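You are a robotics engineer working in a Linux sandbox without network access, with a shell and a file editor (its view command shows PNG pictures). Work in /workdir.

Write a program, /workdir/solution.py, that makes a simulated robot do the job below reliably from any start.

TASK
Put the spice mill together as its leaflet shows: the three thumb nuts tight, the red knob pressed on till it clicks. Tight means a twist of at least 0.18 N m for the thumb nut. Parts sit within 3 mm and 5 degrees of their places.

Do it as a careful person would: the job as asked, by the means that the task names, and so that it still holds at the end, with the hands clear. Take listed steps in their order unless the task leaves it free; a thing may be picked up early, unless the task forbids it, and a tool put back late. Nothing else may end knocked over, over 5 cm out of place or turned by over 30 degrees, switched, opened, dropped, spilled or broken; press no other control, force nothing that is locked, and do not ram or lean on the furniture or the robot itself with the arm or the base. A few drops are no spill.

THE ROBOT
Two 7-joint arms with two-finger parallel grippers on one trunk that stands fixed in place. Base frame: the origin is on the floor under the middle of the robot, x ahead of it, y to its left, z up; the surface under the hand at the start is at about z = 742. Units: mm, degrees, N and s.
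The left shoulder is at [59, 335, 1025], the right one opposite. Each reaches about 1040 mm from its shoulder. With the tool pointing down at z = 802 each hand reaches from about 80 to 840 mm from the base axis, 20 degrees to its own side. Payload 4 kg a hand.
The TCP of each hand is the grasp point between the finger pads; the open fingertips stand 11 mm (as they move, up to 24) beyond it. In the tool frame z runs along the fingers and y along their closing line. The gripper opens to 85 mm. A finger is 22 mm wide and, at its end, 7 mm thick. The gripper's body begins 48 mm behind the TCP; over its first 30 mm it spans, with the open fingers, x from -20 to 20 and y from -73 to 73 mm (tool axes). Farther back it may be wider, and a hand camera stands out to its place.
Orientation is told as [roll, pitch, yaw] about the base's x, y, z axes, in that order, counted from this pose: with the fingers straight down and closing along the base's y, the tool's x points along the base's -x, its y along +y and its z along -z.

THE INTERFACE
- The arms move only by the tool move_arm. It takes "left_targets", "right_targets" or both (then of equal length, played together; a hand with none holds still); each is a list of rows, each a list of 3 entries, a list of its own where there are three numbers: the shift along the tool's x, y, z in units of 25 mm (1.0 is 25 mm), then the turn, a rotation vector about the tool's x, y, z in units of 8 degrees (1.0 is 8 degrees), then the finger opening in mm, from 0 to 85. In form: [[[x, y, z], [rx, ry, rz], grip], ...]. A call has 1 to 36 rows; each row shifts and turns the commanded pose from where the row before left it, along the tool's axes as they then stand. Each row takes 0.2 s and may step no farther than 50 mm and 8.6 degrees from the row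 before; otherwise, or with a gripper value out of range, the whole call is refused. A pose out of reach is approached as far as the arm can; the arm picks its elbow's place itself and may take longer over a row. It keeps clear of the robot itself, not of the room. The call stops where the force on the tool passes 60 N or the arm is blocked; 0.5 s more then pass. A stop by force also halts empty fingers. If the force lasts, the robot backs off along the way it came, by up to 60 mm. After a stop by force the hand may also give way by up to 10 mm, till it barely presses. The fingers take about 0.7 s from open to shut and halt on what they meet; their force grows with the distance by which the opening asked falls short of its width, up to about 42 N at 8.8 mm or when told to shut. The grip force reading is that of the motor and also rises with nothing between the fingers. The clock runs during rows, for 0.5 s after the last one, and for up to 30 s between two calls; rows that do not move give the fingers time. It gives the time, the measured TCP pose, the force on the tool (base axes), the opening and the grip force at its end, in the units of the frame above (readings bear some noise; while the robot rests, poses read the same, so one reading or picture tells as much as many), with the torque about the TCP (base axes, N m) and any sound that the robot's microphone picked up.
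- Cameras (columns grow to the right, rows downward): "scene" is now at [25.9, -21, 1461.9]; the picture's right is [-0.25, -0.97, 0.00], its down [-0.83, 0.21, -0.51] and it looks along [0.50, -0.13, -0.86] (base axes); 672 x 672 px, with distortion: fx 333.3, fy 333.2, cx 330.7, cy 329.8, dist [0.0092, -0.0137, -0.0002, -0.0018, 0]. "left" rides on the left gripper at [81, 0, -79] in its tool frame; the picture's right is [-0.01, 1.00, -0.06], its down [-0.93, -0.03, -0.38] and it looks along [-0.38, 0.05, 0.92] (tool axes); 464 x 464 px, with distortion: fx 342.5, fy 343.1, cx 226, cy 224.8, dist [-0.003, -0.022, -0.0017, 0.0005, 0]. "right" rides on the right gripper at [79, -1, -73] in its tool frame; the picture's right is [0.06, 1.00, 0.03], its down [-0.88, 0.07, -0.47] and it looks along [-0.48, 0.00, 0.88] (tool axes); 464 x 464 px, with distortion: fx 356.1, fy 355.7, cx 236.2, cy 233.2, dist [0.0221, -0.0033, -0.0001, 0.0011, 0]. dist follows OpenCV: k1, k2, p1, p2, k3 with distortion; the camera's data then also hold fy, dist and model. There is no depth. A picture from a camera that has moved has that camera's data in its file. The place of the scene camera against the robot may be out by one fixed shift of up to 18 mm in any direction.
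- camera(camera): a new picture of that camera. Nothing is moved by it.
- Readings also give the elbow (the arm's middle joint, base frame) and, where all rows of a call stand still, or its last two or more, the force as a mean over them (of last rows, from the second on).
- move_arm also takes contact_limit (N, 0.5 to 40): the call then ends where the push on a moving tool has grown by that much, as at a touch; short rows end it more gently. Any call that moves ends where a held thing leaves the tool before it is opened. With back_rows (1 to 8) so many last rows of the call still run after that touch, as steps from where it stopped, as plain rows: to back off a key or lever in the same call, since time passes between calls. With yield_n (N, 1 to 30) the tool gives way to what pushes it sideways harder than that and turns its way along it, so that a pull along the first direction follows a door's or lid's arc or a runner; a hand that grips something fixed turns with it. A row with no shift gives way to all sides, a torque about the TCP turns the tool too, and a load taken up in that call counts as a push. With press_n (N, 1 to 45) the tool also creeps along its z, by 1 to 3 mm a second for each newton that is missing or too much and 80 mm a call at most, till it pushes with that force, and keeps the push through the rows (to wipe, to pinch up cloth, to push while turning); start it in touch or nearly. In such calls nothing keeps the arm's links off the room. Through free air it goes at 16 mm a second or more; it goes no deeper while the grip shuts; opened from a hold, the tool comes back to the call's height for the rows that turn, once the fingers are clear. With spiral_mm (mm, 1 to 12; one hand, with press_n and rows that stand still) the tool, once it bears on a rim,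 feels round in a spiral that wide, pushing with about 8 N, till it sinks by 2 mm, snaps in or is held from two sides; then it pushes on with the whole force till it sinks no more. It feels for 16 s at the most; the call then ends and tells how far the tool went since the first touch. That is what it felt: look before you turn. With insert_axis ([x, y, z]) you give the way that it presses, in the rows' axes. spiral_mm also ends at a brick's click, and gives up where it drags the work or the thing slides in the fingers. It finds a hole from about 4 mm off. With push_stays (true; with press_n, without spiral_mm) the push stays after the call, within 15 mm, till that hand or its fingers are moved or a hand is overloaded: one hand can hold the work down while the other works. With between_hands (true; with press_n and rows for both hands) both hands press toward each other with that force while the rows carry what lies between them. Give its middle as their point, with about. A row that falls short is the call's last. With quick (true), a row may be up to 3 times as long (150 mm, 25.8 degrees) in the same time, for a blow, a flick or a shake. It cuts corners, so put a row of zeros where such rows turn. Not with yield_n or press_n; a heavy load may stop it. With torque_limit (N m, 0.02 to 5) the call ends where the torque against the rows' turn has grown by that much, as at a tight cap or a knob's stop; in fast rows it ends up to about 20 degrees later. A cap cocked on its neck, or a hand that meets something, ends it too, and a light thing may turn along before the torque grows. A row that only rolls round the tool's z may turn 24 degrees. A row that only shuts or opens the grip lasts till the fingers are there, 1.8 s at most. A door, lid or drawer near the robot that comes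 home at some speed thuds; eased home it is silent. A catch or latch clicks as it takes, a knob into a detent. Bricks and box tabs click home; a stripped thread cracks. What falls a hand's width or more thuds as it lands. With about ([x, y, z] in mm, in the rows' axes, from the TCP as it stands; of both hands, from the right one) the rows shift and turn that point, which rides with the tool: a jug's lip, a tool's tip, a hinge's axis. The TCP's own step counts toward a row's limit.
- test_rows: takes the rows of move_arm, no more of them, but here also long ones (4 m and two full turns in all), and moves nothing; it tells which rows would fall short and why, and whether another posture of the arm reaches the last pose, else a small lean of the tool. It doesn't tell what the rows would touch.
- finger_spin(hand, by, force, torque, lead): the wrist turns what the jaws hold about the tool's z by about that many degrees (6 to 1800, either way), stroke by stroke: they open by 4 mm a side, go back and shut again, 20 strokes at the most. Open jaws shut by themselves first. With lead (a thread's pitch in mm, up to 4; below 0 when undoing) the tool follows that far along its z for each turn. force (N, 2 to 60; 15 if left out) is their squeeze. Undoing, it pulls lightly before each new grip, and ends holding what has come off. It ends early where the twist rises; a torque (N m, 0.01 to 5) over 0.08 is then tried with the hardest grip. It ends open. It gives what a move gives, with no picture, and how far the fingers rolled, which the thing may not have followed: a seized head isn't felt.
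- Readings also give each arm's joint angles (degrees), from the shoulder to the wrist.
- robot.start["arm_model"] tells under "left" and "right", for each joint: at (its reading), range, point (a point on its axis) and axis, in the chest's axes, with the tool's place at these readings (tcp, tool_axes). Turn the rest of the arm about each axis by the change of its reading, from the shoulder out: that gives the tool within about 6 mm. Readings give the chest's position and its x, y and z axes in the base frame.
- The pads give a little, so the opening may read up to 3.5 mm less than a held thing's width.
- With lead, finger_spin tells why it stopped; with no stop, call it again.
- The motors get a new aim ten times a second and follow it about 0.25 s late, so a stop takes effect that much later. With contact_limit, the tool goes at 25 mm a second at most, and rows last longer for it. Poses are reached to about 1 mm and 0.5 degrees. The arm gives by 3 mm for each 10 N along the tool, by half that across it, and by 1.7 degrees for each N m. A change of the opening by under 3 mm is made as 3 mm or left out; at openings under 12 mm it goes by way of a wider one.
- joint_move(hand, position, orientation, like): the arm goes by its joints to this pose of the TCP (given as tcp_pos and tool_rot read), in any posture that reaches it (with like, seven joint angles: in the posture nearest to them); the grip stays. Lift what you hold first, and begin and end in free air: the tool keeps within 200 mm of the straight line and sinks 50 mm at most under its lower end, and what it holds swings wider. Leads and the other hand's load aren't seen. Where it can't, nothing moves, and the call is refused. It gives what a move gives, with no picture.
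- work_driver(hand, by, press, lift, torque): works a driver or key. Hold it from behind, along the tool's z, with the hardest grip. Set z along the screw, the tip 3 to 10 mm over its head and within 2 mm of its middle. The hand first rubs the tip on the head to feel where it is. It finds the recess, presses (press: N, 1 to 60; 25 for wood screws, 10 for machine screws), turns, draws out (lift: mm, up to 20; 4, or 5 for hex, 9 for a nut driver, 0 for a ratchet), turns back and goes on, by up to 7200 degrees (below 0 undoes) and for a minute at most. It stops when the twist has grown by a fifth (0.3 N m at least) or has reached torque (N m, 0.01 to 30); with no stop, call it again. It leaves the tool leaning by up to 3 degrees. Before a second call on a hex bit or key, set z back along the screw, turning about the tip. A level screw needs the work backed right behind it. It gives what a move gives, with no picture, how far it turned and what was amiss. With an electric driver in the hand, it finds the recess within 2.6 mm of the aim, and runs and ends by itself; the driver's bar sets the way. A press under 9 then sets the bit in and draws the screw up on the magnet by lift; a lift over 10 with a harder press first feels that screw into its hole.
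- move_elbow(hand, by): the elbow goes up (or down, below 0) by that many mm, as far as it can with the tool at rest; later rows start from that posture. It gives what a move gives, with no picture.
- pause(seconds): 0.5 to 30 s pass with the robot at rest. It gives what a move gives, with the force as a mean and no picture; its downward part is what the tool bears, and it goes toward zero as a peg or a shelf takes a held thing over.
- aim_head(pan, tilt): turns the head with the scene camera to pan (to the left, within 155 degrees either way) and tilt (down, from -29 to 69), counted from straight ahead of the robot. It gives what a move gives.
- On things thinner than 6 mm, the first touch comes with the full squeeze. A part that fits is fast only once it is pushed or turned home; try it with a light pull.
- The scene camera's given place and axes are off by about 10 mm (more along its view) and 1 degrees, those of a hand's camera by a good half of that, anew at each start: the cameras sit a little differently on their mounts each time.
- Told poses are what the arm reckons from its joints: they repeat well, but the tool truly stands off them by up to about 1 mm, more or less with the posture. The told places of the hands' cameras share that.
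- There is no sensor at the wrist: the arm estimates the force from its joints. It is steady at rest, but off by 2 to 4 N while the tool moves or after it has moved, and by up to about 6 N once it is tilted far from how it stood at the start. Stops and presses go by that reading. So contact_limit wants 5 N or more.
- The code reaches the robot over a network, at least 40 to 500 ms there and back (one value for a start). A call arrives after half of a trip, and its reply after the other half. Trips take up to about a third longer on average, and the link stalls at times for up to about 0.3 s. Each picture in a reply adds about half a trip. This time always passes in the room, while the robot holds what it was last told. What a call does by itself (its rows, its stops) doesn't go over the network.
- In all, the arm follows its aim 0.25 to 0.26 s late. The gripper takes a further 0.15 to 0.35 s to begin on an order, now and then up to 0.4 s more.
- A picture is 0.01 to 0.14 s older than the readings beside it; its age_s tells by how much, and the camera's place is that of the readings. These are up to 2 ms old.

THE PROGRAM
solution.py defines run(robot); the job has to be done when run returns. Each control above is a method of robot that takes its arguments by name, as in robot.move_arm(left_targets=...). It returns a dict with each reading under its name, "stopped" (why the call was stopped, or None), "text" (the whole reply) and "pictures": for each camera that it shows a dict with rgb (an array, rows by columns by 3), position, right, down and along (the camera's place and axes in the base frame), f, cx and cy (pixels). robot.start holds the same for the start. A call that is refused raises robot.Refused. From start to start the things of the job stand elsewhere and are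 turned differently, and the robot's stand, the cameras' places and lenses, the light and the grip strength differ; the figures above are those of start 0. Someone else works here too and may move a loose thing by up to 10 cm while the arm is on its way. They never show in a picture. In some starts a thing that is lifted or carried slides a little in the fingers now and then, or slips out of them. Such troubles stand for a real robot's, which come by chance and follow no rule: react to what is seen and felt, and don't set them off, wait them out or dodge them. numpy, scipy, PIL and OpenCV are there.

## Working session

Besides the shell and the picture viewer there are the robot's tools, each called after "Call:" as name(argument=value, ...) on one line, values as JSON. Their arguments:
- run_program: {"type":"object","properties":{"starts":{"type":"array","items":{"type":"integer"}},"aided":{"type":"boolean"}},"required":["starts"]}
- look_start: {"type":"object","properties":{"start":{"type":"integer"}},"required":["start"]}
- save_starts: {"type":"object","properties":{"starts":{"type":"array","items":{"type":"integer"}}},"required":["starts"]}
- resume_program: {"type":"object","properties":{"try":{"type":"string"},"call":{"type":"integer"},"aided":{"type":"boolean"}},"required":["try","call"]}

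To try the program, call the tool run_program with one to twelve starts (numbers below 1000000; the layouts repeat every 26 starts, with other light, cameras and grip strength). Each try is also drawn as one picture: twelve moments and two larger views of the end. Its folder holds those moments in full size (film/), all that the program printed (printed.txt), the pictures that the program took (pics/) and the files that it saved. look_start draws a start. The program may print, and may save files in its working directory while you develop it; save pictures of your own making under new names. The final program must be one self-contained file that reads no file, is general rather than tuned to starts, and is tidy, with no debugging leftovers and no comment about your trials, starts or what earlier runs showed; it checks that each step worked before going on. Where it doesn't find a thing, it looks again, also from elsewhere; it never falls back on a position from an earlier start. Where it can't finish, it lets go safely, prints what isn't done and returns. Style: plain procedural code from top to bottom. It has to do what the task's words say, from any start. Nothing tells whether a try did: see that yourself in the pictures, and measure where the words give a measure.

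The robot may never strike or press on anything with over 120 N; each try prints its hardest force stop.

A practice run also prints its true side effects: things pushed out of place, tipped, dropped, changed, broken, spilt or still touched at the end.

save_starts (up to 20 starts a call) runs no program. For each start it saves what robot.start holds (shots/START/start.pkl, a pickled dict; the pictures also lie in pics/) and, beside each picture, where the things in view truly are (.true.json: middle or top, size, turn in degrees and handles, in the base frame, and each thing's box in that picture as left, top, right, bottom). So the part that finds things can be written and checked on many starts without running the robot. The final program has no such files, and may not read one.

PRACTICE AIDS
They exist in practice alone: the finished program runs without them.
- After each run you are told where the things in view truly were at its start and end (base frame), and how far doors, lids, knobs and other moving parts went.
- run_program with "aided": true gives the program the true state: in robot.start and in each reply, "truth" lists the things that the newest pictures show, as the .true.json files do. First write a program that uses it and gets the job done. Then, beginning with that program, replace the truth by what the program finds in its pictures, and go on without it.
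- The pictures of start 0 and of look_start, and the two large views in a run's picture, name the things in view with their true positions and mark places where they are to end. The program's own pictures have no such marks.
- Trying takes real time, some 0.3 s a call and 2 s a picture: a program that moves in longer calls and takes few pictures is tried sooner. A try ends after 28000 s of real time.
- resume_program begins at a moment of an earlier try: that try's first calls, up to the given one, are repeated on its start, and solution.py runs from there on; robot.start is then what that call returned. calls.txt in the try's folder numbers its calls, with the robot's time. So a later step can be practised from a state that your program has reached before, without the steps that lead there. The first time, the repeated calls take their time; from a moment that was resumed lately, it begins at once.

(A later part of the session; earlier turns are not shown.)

```bash
cd /workdir && wc -l src/*.py tmp/*.py && cat src/a_head.py src/b_shapes.py src/c_motion.py
```

```text
   99 src/a_head.py
  138 src/b_shapes.py
  109 src/c_motion.py
  173 src/d_vision.py
  184 src/e_search.py
   45 src/f_calibrate.py
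  192 src/g_room.py
  226 src/h_handling.py
  128 src/i_steps.py
   89 tmp/base.py
   44 tmp/collect.py
   20 tmp/crops.py
   49 tmp/dev_head.py
   23 tmp/exp1.py
   76 tmp/exp2.py
   16 tmp/exp3.py
    9 tmp/exp4.py
   16 tmp/handgrid.py
   59 tmp/lib.py
  144 tmp/measure.py
   16 tmp/mont.py
    9 tmp/showpk.py
   27 tmp/t1.py
   10 tmp/t2.py
   20 tmp/t3.py
    9 tmp/t4.py
   11 tmp/v1.py
  117 tmp/vis0.py
 2058 total
"""Assemble the spice mill in the leaflet's order.

Things are found by fitting edge models of them to the hand cameras' pictures. Lengths are in mm,
angles in degrees, and a pose is a 4 x 4 matrix in the base frame.
"""
import functools
import itertools
from types import SimpleNamespace

import cv2
import numpy as np
from scipy.fft import fft2, ifft2
from scipy.spatial.transform import Rotation

HANDS = ('left', 'right')
SIDE = {'left': 1, 'right': -1}
UP = np.array([0.0, 0.0, 1.0])

now = SimpleNamespace()


class GiveUp(Exception):
    """The job cannot be carried on."""


class Setback(Exception):
    """A step went wrong and may be tried again."""


# ---------------------------------------------------------------- poses

def wrap(angle):
    return (angle + 180.0) % 360.0 - 180.0


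def norm(v):
    return np.linalg.norm(v, axis=-1)


def unit(v):
    return v / (norm(v)[..., None] + 1e-9)


def bearing(v):
    return np.degrees(np.arctan2(v[1], v[0]))


def angle_between(a, b):
    return np.degrees(np.arccos(np.clip(unit(a) @ unit(b), -1, 1)))


def turn(vector):
    return Rotation.from_rotvec(np.radians(vector)).as_matrix()


def turn_vector(R):
    return np.degrees(Rotation.from_matrix(R).as_rotvec())


def pose(p=(0, 0, 0), R=np.eye(3)):
    T = np.eye(4)
    T[:3, :3], T[:3, 3] = R, p
    return T


def inverse(T):
    return pose(-T[:3, 3] @ T[:3, :3], T[:3, :3].T)


def apply(T, points):
    return np.asarray(points, float) @ T[:3, :3].T + T[:3, 3]


def shifted(T, by):
    return pose(T[:3, 3] + by, T[:3, :3])


def turned_about(T, point, vector):
    R = turn(vector)
    return pose(point + R @ (T[:3, 3] - point), R @ T[:3, :3])


def between(A, B, share):
    swing = turn_vector(B[:3, :3] @ A[:3, :3].T)
    return pose(A[:3, 3] + share * (B[:3, 3] - A[:3, 3]), turn(share * swing) @ A[:3, :3])


def apart(A, B):
    return norm(A[:3, 3] - B[:3, 3]), norm(turn_vector(A[:3, :3].T @ B[:3, :3]))


def hand_axes(heading, lean=0.0, roll=0.0):
    """Fingers down, the camera on the side `heading`; `lean` swings the fingers toward that side."""
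    return Rotation.from_euler('xyz', [roll, lean, heading + 180], degrees=True).as_matrix() * [-1, 1, -1]


def swing_onto(a, b):
    """The shortest turn that takes direction a to direction b."""
    return unit(np.cross(a, b)) * angle_between(a, b)


# ---------------------------------------------------------------- shapes
# A shape is a set of solids with points along their edges; a point is a row of place and direction.

def box(x0, x1, y0, y1, z0, z1):
    hull = np.array(list(itertools.product((x0, x1), (y0, y1), (z0, z1))), float)
    return SimpleNamespace(low=hull.min(0), high=hull.max(0), hull=hull, frame=np.eye(4), profile=None)


def lathed(profile, rims, bore=0.0, frame=np.eye(4)):
    """A round solid from (radius, height) pairs; `rims` lists those that are sharp edges."""
    profile = np.array(profile, float)
    r = profile[:, 0].max()
    return SimpleNamespace(low=np.array([-r, -r, profile[0, 1]]), high=np.array([r, r, profile[-1, 1]]),
                           hull=np.vstack([circle(*ring, frame)[:, :3] for ring in profile]),
                           frame=frame, profile=profile, rims=rims, bore=bore)


def line(a, b, gap=2.0):
    a, b = np.array(a, float), np.array(b, float)
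    count = int(np.clip(norm(b - a) / gap, 2, 24))
    return np.hstack([np.linspace(a, b, count + 2)[1:-1], np.tile(unit(b - a), (count, 1))])


def circle(r, z, frame=np.eye(4)):
    t = np.linspace(0, 2 * np.pi, int(np.clip(np.pi * r, 16, 60)), endpoint=False)
    points = apply(frame, np.c_[r * np.cos(t), r * np.sin(t), z + 0 * t])
    return np.hstack([points, np.c_[-np.sin(t), np.cos(t), 0 * t] @ frame[:3, :3].T])


def rectangle(x0, x1, y0, y1, z):
    corners = [(x0, y0, z), (x1, y0, z), (x1, y1, z), (x0, y1, z)]
    return np.vstack([line(corners[i - 1], corners[i]) for i in range(4)])


def shape(solids, marks=()):
    edges, flanks = list(marks), []
    for s in solids:
        if s.profile is None:
            (x0, y0, z0), (x1, y1, z1) = s.low, s.high
            edges += [rectangle(x0, x1, y0, y1, z) for z in (z0, z1)]
            edges += [line((x, y, z0), (x, y, z1)) for x in (x0, x1) for y in (y0, y1)]
            continue
        edges += [circle(*s.profile[i], s.frame) for i in s.rims]
        edges += [circle(s.bore, z, s.frame) for z in (s.low[2], s.high[2]) if s.bore]
        for a, b in zip(s.profile, s.profile[1:]):
            flanks += [[*apply(s.frame, (0, 0, z)), *s.frame[:3, 2], r, dr / dz]
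                       for r, z, _, dr, dz, _ in line([*a, 0], [*b, 0]) if dz > 0.3]
    hull = np.vstack([s.hull for s in solids])
    middle = (hull.min(0) + hull.max(0)) / 2
    return SimpleNamespace(solids=solids, edges=np.vstack(edges), flanks=np.reshape(flanks, (-1, 8)),
                           hull=hull, middle=middle, radius=norm(hull - middle).max())


def peg(x, r, z0, z1):
    return lathed([(r, z0), (r, z1)], [1], frame=pose((x, 0, 0)))


# The mill at its usual size. The body's origin is under the spindle and its drawer opens toward -y.
LEDGE, DECK, SPINDLE_TOP, STUD_X, STUD_TOP, PIN_X, PIN_TOP = 7.3, 61.1, 153.5, 67.0, 78.5, 80.3, 21.5
DRAWER_PULL = lathed([(7.7, 7), (7.7, 15.6)], [0, 1], frame=pose((0, -40.7, 17.5), turn((90, 0, 0))))
SHAPES = {
    'body': shape([box(-90, 90, -75, 55, 0, LEDGE), box(-82.6, -30.6, -47.5, 47.5, LEDGE, 44),
                   box(30.6, 82.6, -47.5, 47.5, LEDGE, 44), box(-30.6, 30.6, 36, 47.5, LEDGE, 44),
                   box(-84.7, 84.7, -49.7, 49.7, 44, DECK), lathed([(24.9, DECK), (24.9, 67.1)], [0, 1], 21.2),
                   peg(0, 5, DECK, 131.3), box(-3.3, 3.3, -3.3, 3.3, 131.3, 140.7), peg(0, 2.9, 140.7, SPINDLE_TOP),
                   peg(STUD_X, 2.9, DECK, STUD_TOP), peg(-STUD_X, 2.9, DECK, STUD_TOP)]),
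    'drawer': shape([box(-28.6, 28.6, -40.7, 40.7, 0, 33.4)] + [DRAWER_PULL] * 4,  # only its pull tells its front
                    [rectangle(-25.6, 25.6, -37.7, 37.7, 33.4)]),
    'ring': shape([lathed([(19.9, 0), (19.9, 17.8)], [0, 1], 15.9)]),
    'cone': shape([lathed([(13.3, 0), (13.3, 5), (9.8, 18.6), (9.8, 29.8)], [0, 3], 5.4)]),
    'sleeve': shape([lathed([(7.9, 0), (7.9, 39.4)], [0, 1], 5.65)]),
    'hopper': shape([lathed([(29.3, 0), (29.3, 54.8)], [0, 1], 26.2),
                     box(28, 77.7, -10.8, 10.8, 0, 4.7), box(-77.7, -28, -10.8, 10.8, 0, 4.7)],
                    [circle(3.7, 4.7, pose((x, 0, 0))) for x in (-STUD_X, STUD_X)]),
    'cover': shape([lathed([(25, 0), (25, 5), (29.5, 5), (29.5, 8), (14, 9), (14, 18.4)], [2, 3, 4, 5], 8.4)]),
    'crank': shape([box(-10.8, 10.8, -10.8, 10.8, 0, 9.4), box(10.8, 89.5, -6.6, 6.6, 0, 7.3),
                    peg(PIN_X, 2.8, 7.3, PIN_TOP)], [rectangle(-4.07, 4.07, -4.07, 4.07, 9.4)]),
    'nut': shape([lathed([(8, 0), (8, 4.3), (12.8, 4.3), (12.8, 13.7)], [2, 3], 3.15)]),
    'knob': shape([lathed([(9.4, 0), (8.6, 9.1), (12, 17.4), (12.9, 25.3), (10.4, 29.6), (8.8, 32.5)], [0])],
                  [circle(3.6, 0)]),
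}


def fingertip(opening):
    """How far the fingertips stand beyond the TCP."""
    return np.sqrt(56.8 ** 2 - (opening / 2 - 5.4) ** 2) - 32.04


def finger_solids(opening):
    y, z = opening / 2, fingertip(opening)
    return [solid for s in (1, -1) for solid in (
        box(-11, 11, s * y, s * (y + 7.5), z - 38, z),
        box(-8, 8, s * y, s * (y + 15), z - 45, z - 6),
        box(-19.5, 19.5, s * (y + 0.5), s * (y + 14), z - 62, z - 38),
        box(-14, 14, s * (y + 0.5), s * (y + 32), z - 62, z - 43))]


def finger_shape(opening):
    """The edges of the pads that a hand camera sees against the table."""
    y, z = opening / 2, fingertip(opening)
    edges = [edge for s in (1, -1) for edge in (
        line((-11, s * y, z - 36), (-11, s * y, z - 6), 3), line((-6, s * y, z), (6, s * y, z)),
        line((9.3, s * y, z - 1.2), (9.3, s * (y + 7), z - 1.2), 1))]
    return SimpleNamespace(solids=[], edges=np.vstack(edges), flanks=np.zeros((0, 8)))


def outline(form, eye):
    """The edge points of a shape together with those where its round flanks turn away from the eye."""
    centre, axis, r, slope = np.split(form.flanks, [3, 6, 7], axis=1)
    height = ((eye - centre) * axis).sum(1, keepdims=True)
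    toward = eye - centre - height * axis
    cos = (r + slope * height) / (norm(toward)[:, None] + 1e-9)
    points = [form.edges]
    for side in (1, -1):
        out = cos * unit(toward) + side * np.sqrt(np.maximum(0, 1 - cos ** 2)) * np.cross(axis, unit(toward))
        points.append(np.hstack([centre + r * out, axis + slope * out])[abs(cos[:, 0]) < 0.9])
    return np.vstack(points)


def hidden(points, eye, solids, skin):
    """Which points lie behind the solids, these being taken as thinner by `skin`."""
    behind = np.zeros(len(points), bool)
    for s in solids:
        start, ray = (points - s.frame[:3, 3]) @ s.frame[:3, :3], (eye - points) @ s.frame[:3, :3] + 1e-9
        a, b = (s.low + skin - start) / ray, (s.high - skin - start) / ray
        enter, leave = np.maximum(np.minimum(a, b).max(1), 0), np.minimum(np.maximum(a, b).min(1), 1)
        hit = enter < leave
        if s.profile is not None and hit.any():
            start, ray, enter, leave = start[hit], ray[hit], enter[hit], leave[hit]
            shares = np.r_[0.01, 0.03, np.linspace(0.07, 0.99, 14)]
            inside = start[:, None] + ray[:, None] * (enter[:, None] + np.outer(leave - enter, shares))[..., None]
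            r = np.hypot(inside[..., 0], inside[..., 1])
            wall = np.interp(inside[..., 2], s.profile[:, 1], s.profile[:, 0])
            hit[hit] = ((r < wall - skin) & (r >= (s.bore and s.bore + skin))).any(1)
        behind |= hit
    return behind


# ---------------------------------------------------------------- the arms

UPPER_ARM, FOREARM, WRIST_TO_TCP = 420.7, 314.4, 309.5
FULL_STRETCH = 718.0


def shoulder(hand):
    return np.array([59.0, 335.0 * SIDE[hand], 1025.0])


def posture(hand, T):
    """Shoulder-to-wrist distance, wrist bend and wrist twist of the arm with its elbow up."""
    x, z = T[:3, 0], T[:3, 2]
    span = T[:3, 3] - WRIST_TO_TCP * z - shoulder(hand)
    stretch, way = norm(span), unit(span)
    along = min((UPPER_ARM ** 2 - FOREARM ** 2 + stretch ** 2) / (2 * stretch), UPPER_ARM)
    forearm = span - along * way - np.sqrt(UPPER_ARM ** 2 - along ** 2) * unit(UP - way[2] * way)
    return stretch, angle_between(forearm, z), np.degrees(np.arctan2(forearm @ T[:3, 1], forearm @ x))


def strain(hand, T):
    """Zero for an easy pose, more toward the joints' limits, infinite beyond them."""
    stretch, bend, twist = posture(hand, T)
    if not (280 < stretch < FULL_STRETCH and 16 < bend < 110 and abs(twist) < 163):
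        return np.inf
    return (max(0, stretch - 640) / 60 + max(0, 340 - stretch) / 60 + max(0, 35 - bend) / 15
            + max(0, bend - 95) / 15 + max(0, abs(twist) - 110) / 50)


def within_reach(hand, T):
    """The pose, leant about its TCP if the arm is too short for it."""
    for _ in range(50):
        if posture(hand, T)[0] < FULL_STRETCH - 2:
            break
        T = turned_about(T, T[:3, 3], unit(np.cross(T[:3, 2], T[:3, 3] - shoulder(hand))))
    return T


def reading(hand, name):
    return np.array(now.reply[f'{hand}_{name}'], float)


def tool(hand):
    roll, pitch, yaw = reading(hand, 'tool_rot')
    return pose(reading(hand, 'tcp_pos'), hand_axes(yaw - 180, pitch, roll))


def play(hand, path, rest=0, **options):
    """Send the tool through the poses of `path`; a number in it is a new opening. Returns why it was stopped."""
    path = [*path, *[None] * rest]
    for first in range(0, len(path), 36):
        rows, aim = [], now.aim[hand]
        for entry in path[first:first + 36]:
            step = np.eye(4)
            if np.ndim(entry):
                step, aim = inverse(aim) @ entry, entry
            elif entry is not None:
                now.grip[hand] = float(np.clip(entry, 0, 85))
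            rows.append([(step[:3, 3] / 25).tolist(), (turn_vector(step[:3, :3]) / 8).tolist(), now.grip[hand]])
        now.reply = now.robot.move_arm(**{hand + '_targets': rows}, **options)
        gap, twist = apart(aim, tool(hand))
        followed = gap < 6 and twist < 2.5 and not now.reply['stopped'] and 'press_n' not in options
        now.aim[hand] = between(aim, tool(hand), 0.5 if followed else 1.0)
        if now.reply['stopped'] or ((gap > 15 or twist > 6) and 'press_n' not in options):
            return now.reply['stopped'] or 'out of reach'
    return None


def line_path(A, B, step):
    gap, twist = apart(A, B)
    count = int(max(1, np.ceil(gap / step), np.ceil(twist / 8)))
    return [between(A, B, (i + 1) / count) for i in range(count)]


def straight(hand, T, step=20.0, **options):
    return play(hand, line_path(now.aim[hand], T, step), **options)


def set_grip(hand, opening):
    play(hand, [opening])


def settle(hand, T, point=(0, 0, 0), tolerance=0.35):
    """Correct the pose till `point` (tool frame) lies sideways within the tolerance of where T puts it."""
    for attempt in range(8):
        miss = apply(T, point) - apply(tool(hand), point)
        if norm(miss[:2]) < tolerance * (1 + attempt / 8) and abs(miss[2]) < 0.9 and apart(T, tool(hand))[1] < 0.6:
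            return
        straight(hand, T, 5)


def swing_path(hand, A, B, step):
    """From A to B, twisting the wrist the way round that stays inside its range."""
    tilts = [swing_onto(-UP, T[:3, 2]) for T in (A, B)]
    start, end = [bearing(turn(-tilt) @ T[:3, 0]) for tilt, T in zip(tilts, (A, B))]

    def at(share, spin):
        R = turn(tilts[0] + share * (tilts[1] - tilts[0])) @ hand_axes(start + share * spin)
        return within_reach(hand, pose(A[:3, 3] + share * (B[:3, 3] - A[:3, 3]), R))

    spin = wrap(end - start)
    twists = [-SIDE[hand] * reading(hand, 'joint angles')[6]]
    twists += [posture(hand, at(share, spin))[2] for share in np.linspace(0, 1, 12)]
    spin -= 360 * np.round(np.unwrap(twists, period=360)[-1] / 360)
    count = int(max(1, np.ceil(apart(A, B)[0] / step), np.ceil(np.hypot(spin, norm(tilts[1] - tilts[0])) / 7.5)))
    marks = [A] + [at((i + 1) / count, spin) for i in range(count)]
    return [T for a, b in zip(marks, marks[1:]) for T in line_path(a, b, 45)]
```

```bash
cd /workdir && cat src/d_vision.py src/e_search.py
```

```text
# ---------------------------------------------------------------- pictures

COLOUR_MIX = np.array([[1 / 3, 1 / 3, 1 / 3], [0.9, -0.9, 0], [0.45, 0.45, -0.9]], np.float32)


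def sized(T, scale=None):
    """The pose with this mill's size folded in, to be applied to a shape."""
    return T @ np.diag([scale or now.scale] * 3 + [1.0])


def moved_by(T, change):
    return T @ pose(change[:3], turn(change[3:]))


def camera_pose(picture):
    axes = Rotation.from_matrix(np.c_[picture['right'], picture['down'], picture['along']]).as_matrix()
    return pose(picture['position'], axes)


def make_view(hand, picture, opening):
    """A picture prepared for matching; `field` holds each pixel's edge direction as a doubled angle."""
    rgb = cv2.GaussianBlur(picture['rgb'].astype(np.float32), (0, 0), 0.8)
    mixed = rgb @ COLOUR_MIX.T
    gx, gy = (cv2.Sobel(mixed, cv2.CV_32F, *order, scale=1 / 8) for order in ((1, 0), (0, 1)))
    power = (gx ** 2 + gy ** 2).sum(2)
    grain = float(np.sqrt(np.median(power))) + 0.3
    field = np.dstack([(gx ** 2 - gy ** 2).sum(2), 2 * (gx * gy).sum(2)]) / (power + (2 * grain) ** 2)[..., None]
    return SimpleNamespace(hand=hand, tool=camera_pose(picture) @ inverse(now.told_mount[hand]), opening=opening,
                           rgb=rgb, mixed=mixed, field=field, grain=grain,
                           fingers=finger_solids(opening), distortion=np.float32(picture.get('dist', [0] * 5)),
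                           focal=np.float32([picture['f'], picture.get('fy', picture['f'])]),
                           centre=np.float32([picture['cx'], picture['cy']]))


def snap(hand):
    picture = now.robot.camera(camera=hand)['pictures'][hand]
    return make_view(hand, picture, float(reading(hand, 'opening')))


def eye_pose(view):
    return view.tool @ now.mount[view.hand]


def project(view, points):
    """Pixels of points given in the camera's frame."""
    depth = np.maximum(points[..., 2], 1)
    x, y = np.clip(points[..., 0] / depth, -1.2, 1.2), np.clip(points[..., 1] / depth, -1.2, 1.2)
    k1, k2, p1, p2, k3 = view.distortion
    r2 = x * x + y * y
    gain = 1 + r2 * (k1 + r2 * (k2 + r2 * k3)) + 2 * (p1 * y + p2 * x)
    return np.stack([x * gain + p2 * r2, y * gain + p1 * r2], -1) * view.focal + view.centre


def sample(image, pixels, method=cv2.INTER_LINEAR):
    return cv2.remap(image, pixels.astype(np.float32), None, method, borderMode=cv2.BORDER_REPLICATE)


def in_frame(view, pixels):
    return ((pixels > 4) & (pixels < np.array(view.rgb.shape[1::-1]) - 5)).all(-1)


def in_sight(view, points, others):
    """Which points (base frame) are hidden neither by the fingers nor by the other things."""
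    eye = eye_pose(view)[:3, 3]
    clear = ~hidden(apply(inverse(view.tool), points), now.mount[view.hand][:3, 3], view.fingers, -0.6)
    for other in others:
        form, back = SHAPES[other.kind], np.linalg.inv(sized(other.pose))
        start, end = apply(back, points), apply(back, eye)
        if (norm(np.cross(unit(start - end), form.middle - end)) < form.radius).any():
            clear &= ~hidden(start, end, form.solids, 0.0)
    return clear


def sighting(view, form, placing, others=None):
    """The edge points that show when `placing` puts the shape into the camera's frame, with pixels and normals."""
    eye = np.linalg.inv(placing)[:3, 3]
    edges = outline(form, eye)
    edges = edges[~hidden(edges[:, :3], eye, form.solids, 0.25)]
    whole = len(edges)
    edges = edges[in_frame(view, project(view, apply(placing, edges[:, :3])))]
    if others is not None:
        edges = edges[in_sight(view, apply(eye_pose(view) @ placing, edges[:, :3]), others)]
    pixels = project(view, apply(placing, edges[:, :3]))
    along = unit(project(view, apply(placing, edges[:, :3] + 0.3 * edges[:, 3:])) - pixels)
    return SimpleNamespace(view=view, placing=placing, points=edges[:, :3], pixels=pixels, along=along,
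                           normals=along[:, ::-1] * [-1, 1], whole=whole)


def sight(view, kind, T, others):
    return sighting(view, SHAPES[kind], inverse(eye_pose(view)) @ sized(T), others)


def thinned(seen, step):
    seen.points, seen.normals = seen.points[::step], seen.normals[::step]
    return seen


def best_first(scored):
    return sorted(scored, key=lambda entry: -entry[0])


def find_edges(seen, reach):
    """For each point, how far along its normal the picture's edge lies, and how clear it is (0 to 1)."""
    steps = np.arange(-reach - 1, reach + 1.01, 0.5)
    across = seen.pixels[:, None] + steps[:, None] * seen.normals[:, None]
    profile = sum(sample(seen.view.mixed, across + side * seen.along[:, None], cv2.INTER_CUBIC) / 3
                  for side in (-1.5, 0, 1.5))
    slope, steps = norm(profile[:, 2:] - profile[:, :-2]), steps[2:-2]
    peaks = (slope[:, 1:-1] >= slope[:, :-2]) & (slope[:, 1:-1] > slope[:, 2:])
    rows, best = np.arange(len(slope)), (peaks * np.sqrt(slope[:, 1:-1]) * np.exp(-(steps / reach) ** 2)).argmax(1)
    before, top, after = (slope[rows, best + i] for i in range(3))
    fine = np.clip(0.25 * (before - after) / np.minimum(before - 2 * top + after, -1e-6), -0.5, 0.5)
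    return steps[best] + fine, peaks[rows, best] * top ** 2 / (top ** 2 + (2 * seen.view.grain) ** 2)


def agreement(seen, pixels):
    """How well the picture's edges at these pixels run the way the shape's edges do (-1 to 1)."""
    nx, ny = seen.normals.T
    field = sample(seen.view.field, pixels)
    return field[..., 0] * (nx * nx - ny * ny) + field[..., 1] * (2 * nx * ny)


def slide(sightings, shifts):
    """The best of the shifts (base frame) for what is sighted, and its score."""
    scores, count = np.zeros(len(shifts)), 20
    for seen in sightings:
        if len(seen.points):
            points = apply(seen.placing, seen.points) + (shifts @ eye_pose(seen.view)[:3, :3])[:, None]
            scores += agreement(seen, project(seen.view, points.astype(np.float32))).sum(1)
            count += len(seen.points)
    return scores.max() / count, shifts[scores.argmax()]


def grid(reach, step, height=0):
    flat, tall = (np.arange(-(r // step), r // step + 1) * step for r in (reach, height))
    return np.array(list(itertools.product(flat, flat, tall)), float)


def match(sightings):
    """The share of the sighted edge points that the pictures bear out."""
    total, count = 0.0, 10
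    for seen in sightings:
        if len(seen.points):
            offsets, _ = find_edges(seen, 3)
            total += (agreement(seen, seen.pixels[None])[0] * np.exp(-(offsets / 1.5) ** 2)).sum()
            count += len(offsets)
    return total / count


def fit(subjects, placings, spread, reaches):
    """Least-squares fit of shapes to the pictures' edges, searching for these ever closer.

    Each subject is (view, shape, things that may hide it). `placings(x)` puts each into its camera's frame,
    and `spread` tells how far from zero each of the unknowns x is expected to be.
    """
    x, stiffness = np.zeros(len(spread)), 1 / np.square(spread)
    for reach in reaches:
        normal, pull = np.diag(stiffness), -stiffness * x
        nudged = np.array([placings(x + 0.01 * step) for step in np.eye(len(x))])
        for i, ((view, form, others), placing) in enumerate(zip(subjects, placings(x))):
            seen = sighting(view, form, placing, others)
            if len(seen.points) < 6:
                continue
            offsets, clarity = find_edges(seen, reach)
            weights = clarity / (1 + (offsets / (0.35 * reach)) ** 2) ** 2
            points = seen.points @ nudged[:, i, :3, :3].transpose(0, 2, 1) + nudged[:, i, None, :3, 3]
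            slopes = ((project(view, points) - seen.pixels) * seen.normals).sum(2) / 0.01
            normal += (slopes * weights) @ slopes.T
            pull += slopes @ (weights * offsets)
        x = x + np.linalg.solve(normal, pull)
    return x


# ---------------------------------------------------------------- the table from above

CELL, MAP_CORNER = 2.0, np.array([200.0, -700.0])
MAP = np.dstack(np.meshgrid(np.arange(420) * CELL, np.arange(700) * CELL)) + MAP_CORNER


def cells(points):
    return (np.asarray(points)[..., :2] - MAP_CORNER) / CELL


def disc(radius):
    size = 2 * int(round(radius / CELL)) + 1
    return cv2.getStructuringElement(cv2.MORPH_ELLIPSE, (size, size))


def fill_hull(image, pixels, value=1):
    cv2.fillConvexPoly(image, cv2.convexHull(np.round(pixels * 16).astype(np.int32)), value, shift=4)
    return image


def footprint(kind, T, size=MAP.shape[:2]):
    image = np.zeros(size, np.uint8)
    for solid in SHAPES[kind].solids:
        fill_hull(image, cells(apply(sized(T), solid.hull)))
    return image


def silhouette(view, solids, T):
    image = np.zeros(view.rgb.shape[:2], np.uint8)
    for solid in solids:
        fill_hull(image, project(view, apply(inverse(eye_pose(view)) @ T, solid.hull)))
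    return image


def map_pixels(view, height, others):
    """Where the view shows each cell of the map at this height over the table, and whether it does."""
    points = np.dstack([MAP, np.full(MAP.shape[:2], now.table + height)]).astype(np.float32)
    pixels = project(view, cv2.transform(points, inverse(eye_pose(view))[:3]))
    covered = silhouette(view, view.fingers, view.tool)
    for other in others:
        covered |= silhouette(view, SHAPES[other.kind].solids, sized(other.pose))
    covered[[0, -1]] = covered[:, [0, -1]] = 1
    return pixels, sample(cv2.dilate(covered, np.ones((9, 9))), pixels, cv2.INTER_NEAREST) == 0


def edge_map(views, height, others):
    """The edges at this height that the views agree on, as doubled angles."""
    total, count = 0.0, 0.7
    for view in views:
        pixels, shown = map_pixels(view, height, others)
        field, right = sample(view.field, pixels), np.radians(bearing(eye_pose(view)[:3, 0]))
        total = total + shown * (field[..., 0] - 1j * field[..., 1]) * np.exp(2j * right)
        count = count + shown
    return (total / count).astype(np.complex64)


def bare_table(views):
    """The cells of the map where some view shows nothing but the table's own colour."""
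    bare = np.zeros(MAP.shape[:2], bool)
    for view in views:
        pixels, shown = map_pixels(view, 0, [])
        colour = np.log(sample(view.rgb, pixels) + 8)
        usual = colour[shown & (abs(MAP[..., 0] - 600) < 250) & (abs(MAP[..., 1] + 50) < 500)]
        low, high = np.percentile(usual.sum(1), [45, 85])
        wood = np.median(usual[(usual.sum(1) >= low) & (usual.sum(1) <= high)], axis=0)
        now.wood[view.hand].append(wood)
        light = (colour - wood).mean(2, keepdims=True)
        bare |= shown & (np.hypot(norm(colour - wood - light) / 0.13, np.minimum(light[..., 0], 0) / 0.9) < 1)
    return bare


def hue(views, kind, T):
    """How much redder and how much yellower than the table a thing at this pose looks."""
    colours = []
    for view in views:
        inside = silhouette(view, SHAPES[kind].solids, sized(T)) > silhouette(view, view.fingers, view.tool)
        if inside.sum() > 100:
            colours.append(np.log(view.rgb[inside] + 8) - np.median(now.wood[view.hand], axis=0))
    red, green, blue = np.vstack(colours or [np.zeros(3)]).T
    return np.median(red - green), np.median(green - blue)


# ---------------------------------------------------------------- finding things

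ROUND = ('ring', 'cone', 'sleeve', 'cover', 'nut', 'knob')

# The ways each thing can lie, as turns from its upright pose; the likeliest comes first.
RESTS = {'body': [(0, 0, 0)],
         'drawer': [(0, 0, 0), (0, 90, 0), (0, -90, 0), (0, 180, 0), (-90, 0, 0)],
         'ring': [(0, 0, 0), (0, 90, 0)],
         'cone': [(0, 0, 0), (0, 100, 0), (0, 180, 0)],
         'sleeve': [(0, 0, 0), (0, 90, 0)],
         'hopper': [(0, 0, 0), (90, 0, 0), (180, 0, 0)],
         'cover': [(0, 0, 0), (0, 180, 0), (0, 146, 0)],
         'crank': [(0, 0, 0), (90, 0, 0), (-90, 0, 0)],
         'nut': [(0, 0, 0), (0, 180, 0), (0, 90, 0)],
         'knob': [(0, 80.5, 0), (0, 0, 0), (0, 180, 0)]}


def middle(kind, T):
    return apply(sized(T), SHAPES[kind].middle)


def on_table(kind, R, place):
    """The pose of a thing that rests on the table with these axes and its middle over `place`."""
    T = pose(R=R)
    return shifted(T, np.r_[place[:2] - middle(kind, T)[:2], now.table - apply(sized(T), SHAPES[kind].hull)[:, 2].min()])


def showing(views, kind, T):
    """The views that have the thing in their frame, the nearest first."""
    places = [(apply(inverse(eye_pose(view)), middle(kind, T)), view) for view in views]
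    framed = [(-norm(place), view) for place, view in places if in_frame(view, project(view, place))]
    return [view for _, view in best_first(framed)]


def refine(kind, T, views, others, spread=(5, 5, 0.3, 0.01, 0.01, 5), reaches=(5, 3, 2, 2)):
    """The match and the pose that fits the views best. `spread` is for shifts and turns in the base's axes."""
    centre, backs = middle(kind, T), [inverse(eye_pose(view)) for view in views]

    def changed(x):
        return shifted(turned_about(T, centre, x[3:]), x[:3])

    def placings(x):
        return np.reshape(backs, (-1, 4, 4)) @ sized(changed(x))

    found = changed(fit([(view, SHAPES[kind], others) for view in views], placings, spread, reaches))
    return match([sight(view, kind, found, others) for view in views]), found


def proposals(kind, rest, views, others, count):
    """Poses at which the thing's outline from above fits the map's edges best."""
    form, T = SHAPES[kind], sized(on_table(kind, turn(rest), np.zeros(2)))
    eye = apply(np.linalg.inv(T), (0, 0, now.table + 350))
    edges = outline(form, eye)
    edges = edges[~hidden(edges[:, :3], eye, form.solids, 0.25)]
    points, along = apply(T, edges[:, :3]), unit(edges[:, 3:] @ T[:3, :3].T)
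    levels = np.round((points[:, 2] - now.table) / 4) * 4
    spectra = {level: fft2(edge_map(views, level, others)) for level in set(levels) if np.mean(levels == level) > 0.08}
    step = 10 if form.radius < 45 else 4
    best, best_yaw = np.zeros((2, *MAP.shape[:2]))
    for yaw in [0] if kind in ROUND and rest[1] % 180 == 0 else range(0, 360, step):
        places = np.round(points @ turn(yaw * UP).T / CELL).astype(int)
        directions = -((along @ turn(yaw * UP).T) @ [1, 1j, 0]) ** 2
        total = 0
        for level, spectrum in spectra.items():
            stamp, here = np.zeros_like(spectrum), levels == level
            np.add.at(stamp, (places[here, 1], places[here, 0]), directions[here])
            total = total + spectrum * fft2(stamp).conj()
        score = ifft2(total).real / len(points)
        best_yaw[score > best], best = yaw, np.maximum(best, score)
    peaks = np.argwhere((best == cv2.dilate(best, disc(10))) & (best > 0.05))
    peaks = sorted(map(tuple, peaks), key=lambda cell: -best[cell])[:count]
    return [on_table(kind, turn(best_yaw[cell] * UP) @ turn(rest), MAP[cell]) for cell in peaks]


def home_in(kind, guess, views, others, yaws=(0,), reach=4):
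    """The match and the pose that fits best near the guess."""
    views, tried = showing(views, kind, guess)[:5], []
    for yaw in yaws:
        T = turned_about(guess, middle(kind, guess), yaw * UP)
        score, shift = slide([sight(view, kind, T, others) for view in views], grid(reach, 0.8))
        tried.append((score, shifted(T, shift)))
    return refine(kind, best_first(tried)[0][1], views, others)


def looks_right(kind, T, views):
    redder, yellower = hue(views, kind, T)
    if kind in ('ring', 'cone', 'sleeve', 'crank'):
        return -0.4 < redder < 0.3 and yellower < 0.35
    return {'cover': redder < -0.2, 'knob': redder > 0.3, 'nut': -0.2 < redder < 0.42 and yellower > 0}.get(kind, True)


def search(kind, rests, views, others):
    """The match and the pose at which the views show such a thing on the table, or a match of zero."""
    found = [home_in(kind, guess, views, others, [yaw]) for rest in rests
             for guess in proposals(kind, rest, views, others, 4) for yaw in (0, 180)]
    taken = sum((footprint(other.kind, other.pose) for other in others), np.zeros(MAP.shape[:2]))
    for score, T in best_first(found):
        if looks_right(kind, T, views) and (taken * footprint(kind, T)).sum() < 0.3 * footprint(kind, T).sum():
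            return score, T
    return 0.0, None
```

```bash
cd /workdir && cat src/f_calibrate.py src/g_room.py
```

```text
# ---------------------------------------------------------------- the cameras, the table's height and the mill's size

def fit_to_fingers(hand, views):
    """Correct the camera's place on the hand by where it sees the finger pads."""
    subjects = [(view, finger_shape(view.opening), None) for view in views]
    told = now.told_mount[hand]
    _, shift = slide([sighting(view, form, inverse(told)) for view, form, _ in subjects], grid(14, 1.4, 20))
    rough = shifted(told, -shift @ views[0].tool[:3, :3])
    change = fit(subjects, lambda x: [inverse(moved_by(rough, x))] * len(views), [5] * 3 + [0.1] * 3, (5, 4, 3, 2, 2))
    now.mount[hand] = moved_by(rough, change)
    return match([sighting(view, form, inverse(now.mount[hand])) for view, form, _ in subjects])


def size_up_body(views):
    """Find the body while its size and the table's height are still unknown. Returns its pose and match."""
    tried = []
    for now.scale in np.arange(0.9, 1.11, 0.04):
        for guess in proposals('body', RESTS['body'][0], views, [], 2):
            near = showing(views, 'body', guess)[:5]
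            for yaw in (-3, 0, 3, 177, 180, 183):
                T = turned_about(guess, middle('body', guess) / 2 + guess[:3, 3] / 2, yaw * UP)
                score, shift = slide([thinned(sight(view, 'body', T, []), 4) for view in near], grid(15, 2.5, 18))
                tried.append((score, shifted(T, shift), now.scale))
    fitted = [fit_body(T, scale, showing(views, 'body', T), []) for _, T, scale in best_first(tried)[:6]]
    return best_first(fitted)[0]


def fit_body(guess, scale, views, finger_views):
    """Fit the body's pose and size and the cameras' mounts all at once. Returns the match and these three."""
    def state(x):
        mounts = {hand: moved_by(np.eye(4), change) @ now.mount[hand] for hand, change in zip(HANDS, (x[:6], x[6:12]))}
        return moved_by(guess, [*x[12:15], 0, 0, x[15]]), scale + x[16] / 100, mounts

    def placings(x):
        body, size, mounts = state(x)
        return ([inverse(shifted(view.tool, slack) @ mounts[view.hand]) @ sized(body, size)
                 for view, slack in zip(views, x[17:].reshape(-1, 3))]
                + [inverse(mounts[view.hand]) for view in finger_views])

    subjects = [(view, SHAPES['body'], []) for view in views]
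    subjects += [(view, finger_shape(view.opening), None) for view in finger_views]
    x = fit(subjects, placings, [1] * 12 + [9] * 5 + [0.3] * 3 * len(views), (8, 6, 5, 4, 3, 2, 2))
    return match([sighting(view, SHAPES['body'], placing, []) for view, placing in zip(views, placings(x))]), *state(x)


# ---------------------------------------------------------------- keeping clear

@functools.cache
def hand_points(opening):
    """Points all over the hand and wrist, in the tool frame."""
    solids = finger_solids(opening) + [
        box(-20, 20, -66 - opening / 12, 66 + opening / 12, -100, -48), box(-34, 34, -40, 40, -100, -78),
        box(-56, -35, -17, 17, -128, -88), box(38, 102, -19, 19, -122, -80), box(-46, 75, -46, 46, -175, -130),
        box(-48, 48, -48, 48, -360, -175)]
    points = []
    for s in solids:
        gap = 4 if s.high[2] > 0 else 14
        block = np.array(list(itertools.product(*(np.linspace(a, b, int((b - a) / gap) + 2) for a, b in zip(s.low, s.high)))))
        points.append(block[((block == s.low) | (block == s.high)).any(1)])
    return np.vstack(points)


def besides(*left_out):
    return [thing for thing in now.things if thing.pose is not None and all(thing is not one for one in left_out)]


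def height_map(things, margin):
    heights = np.zeros(MAP.shape[:2], np.float32)
    hulls = [apply(sized(thing.pose), solid.hull) for thing in things for solid in SHAPES[thing.kind].solids]
    for hull in sorted(hulls, key=lambda points: points[:, 2].max()):
        fill_hull(heights, cells(hull), float(hull[:, 2].max() - now.table))
    return cv2.dilate(heights, disc(margin))


def headroom(heights, points):
    return (points[:, 2] - now.table - sample(heights, cells(points)[None], cv2.INTER_NEAREST)[0]).min()


def chart_room(bare):
    """Whatever is neither bare table nor a part is in the way; it is taken to rise steeply from its outline."""
    free = (bare | (height_map(besides(), 20) > 0)).astype(np.uint8)
    free = cv2.morphologyEx(cv2.morphologyEx(free, cv2.MORPH_CLOSE, disc(4)), cv2.MORPH_OPEN, disc(12))
    inward = cv2.distanceTransform(1 - free, cv2.DIST_L2, 3) * CELL
    now.clutter = np.minimum((1 - free) * 15 + 2.7 * inward, np.where(MAP[..., 0] > 780, 300, 70)).astype(np.float32)


def travel(hand, goal, load=None, step=30):
    """Go to a pose, rising over whatever is on the way. `load` holds the carried points in the tool frame."""
    points = hand_points(round(float(reading(hand, 'opening'))))
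    if load is not None:
        points = np.vstack([points, load])
    heights = np.maximum(height_map(besides(now.carried), 20), now.clutter)
    path = [now.aim[hand]] + swing_path(hand, now.aim[hand], goal, step)
    needed = np.array([max(S[2, 3] + 22 - headroom(heights, apply(S, points)) for S in line_path(A, B, 8))
                       for A, B in zip(path[:1] + path, path[1:] + path[-1:])])
    needed = np.maximum(needed, min(path[0][2, 3], goal[2, 3]) if load is not None else [T[2, 3] for T in path])
    levels = np.minimum(np.maximum.accumulate(needed), np.maximum.accumulate(needed[::-1])[::-1])
    marks = [within_reach(hand, shifted(T, (level - T[2, 3]) * UP)) for T, level in zip(path, levels)]
    marks = [path[0]] + marks + [path[-1]]
    stop = play(hand, [T for A, B in zip(marks, marks[1:]) for T in line_path(A, B, step + 8)], rest=2)
    if stop:
        now.failed.append((hand, goal))
        raise Setback(f'the {hand} hand did not get where it should: {stop}')


def park(hand):
    rest = pose((330, 480 * SIDE[hand], now.table + 300), hand_axes(0))
    if apart(now.aim[hand], rest)[0] > 20:
        travel(hand, rest, step=40)


def make_way_for(hand):
    park(HANDS[hand == 'left'])


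# ---------------------------------------------------------------- looking around

SURVEY = {'left': [(450, 380), (710, 380), (710, 210), (710, 40), (450, 40), (450, 210)],
          'right': [(450, -450), (710, -450), (710, -290), (710, -130), (450, -130), (450, -290)]}
PARTS = ('hopper', 'drawer', 'cover', 'ring', 'crank', 'knob', 'nut', 'nut', 'nut', 'cone', 'sleeve')


def look_down(hand, place, height=330):
    """A picture from straight over a place on the table."""
    make_way_for(hand)
    now.grip[hand] = 85.0
    R = hand_axes(0, angle_between(now.mount[hand][:3, 2], UP))
    eye = np.r_[np.clip(place[0], 380, 740), place[1], now.table + height]
    travel(hand, pose(eye - R @ now.mount[hand][:3, 3], R), step=40)
    return snap(hand)


def survey(offset=(0, 0)):
    return [look_down(hand, np.add(place, offset)) for hand in HANDS for place in SURVEY[hand]]


def circle_body(hand):
    """Pictures of the body from four sides."""
    make_way_for(hand)
    target, views = apply(now.body.pose, (0, 0, 70)), []
    for side, lean in ((-100, 0), (-35, 28), (20, -12), (100, 10)):
        R = hand_axes(bearing(target - shoulder(hand)) + side, lean)
        for _ in range(4):
            T = pose(target - R @ apply(now.mount[hand], (0, -25, 235)), R)
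            T[2, 3] = max(T[2, 3], now.table + 210)
            R = within_reach(hand, T)[:3, :3]
        travel(hand, T, step=40)
        views.append(snap(hand))
    return views


def check_camera(hand):
    """Fit the camera's mount to its own fingers, over a plain piece of table. Returns the pictures."""
    for place in SURVEY[hand][::-1]:
        views = [look_down(hand, np.add(place, (80, 0)))]
        play(hand, [], rest=5)
        now.told_mount[hand] = inverse(tool(hand)) @ snap(hand).tool @ now.told_mount[hand]
        for opening in (55, 25):
            set_grip(hand, opening)
            views.append(snap(hand))
        set_grip(hand, 85)
        if fit_to_fingers(hand, views) > 0.55:
            return views
    raise GiveUp(f'the {hand} camera does not show its fingers clearly')


def forget_moved(views):
    """Give up the place of each loose thing that these views ought to show but do not."""
    for thing in besides(now.carried):
        if thing.seat is None:
            seen = [sight(view, thing.kind, thing.pose, besides(thing)) for view in showing(views, thing.kind, thing.pose)]
            seen = [one for one in seen if len(one.points) > 0.7 * one.whole]
            if seen and slide(seen, grid(2, 0.5))[0] < 0.6 * FOUND[thing.kind]:
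                lose(thing)


def find_missing(views):
    """Look in these views for each thing whose place is not known: first as it usually lies, then any way up."""
    forget_moved(views)
    for ways, thing in itertools.product((1, None), now.things):
        if thing.pose is None and thing.seat is None:
            score, T = search(thing.kind, RESTS[thing.kind][:ways], views, besides())
            if score > FOUND[thing.kind]:
                thing.pose = T
                move_body_to(now.body.pose)


FOUND = {'body': 0.3, 'drawer': 0.33, 'hopper': 0.38, 'crank': 0.38, 'cover': 0.4, 'ring': 0.4, 'knob': 0.4,
         'nut': 0.4, 'cone': 0.42, 'sleeve': 0.48}


def take_stock():
    """Calibrate the cameras, then find the body, its size, the table's height and every part."""
    finger_views = [view for hand in HANDS for view in check_camera(hand)]
    views = []
    for offset in ((0, 0), (-70, 80), (40, -80)):
        views += survey(offset)
        score, body, scale, _ = size_up_body(views)
        if score > FOUND['body']:
            break
    else:
        raise GiveUp("the mill's body is nowhere to be seen")
    now.body.pose, now.scale, now.table = body, scale, body[2, 3]
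    close = [view for hand in HANDS[::-1] for view in circle_body(hand)]
    _, now.body.pose, now.scale, now.mount = fit_body(body, scale, close + showing(views, 'body', body), finger_views)
    now.table = now.body.pose[2, 3]
    bare = bare_table(views)
    find_missing(views)
    chart_room(bare)


def lose(thing, last_seen=None):
    thing.last_seen = middle(thing.kind, thing.pose) if last_seen is None else last_seen
    thing.pose = None
    if thing is now.body:
        move_body_to(None)
    else:
        thing.seat = None


def nearer_hand(place):
    return min(HANDS, key=lambda hand: norm((place - shoulder(hand))[:2]))


def find_again(thing):
    """Search where the thing was last seen, then all over the table."""
    if thing.last_seen is not None:
        hand = nearer_hand(thing.last_seen)
        views = [look_down(hand, thing.last_seen[:2] + offset, 310) for offset in ((-110, 0), (0, -70), (0, 70))]
        find_missing(views)
    for offset in ((0, 0), (-70, 80), (40, -80)):
        if thing.pose is None:
            find_missing(survey(offset))
    if thing.pose is None:
        raise GiveUp(f'the {thing.kind} is nowhere to be seen')
```

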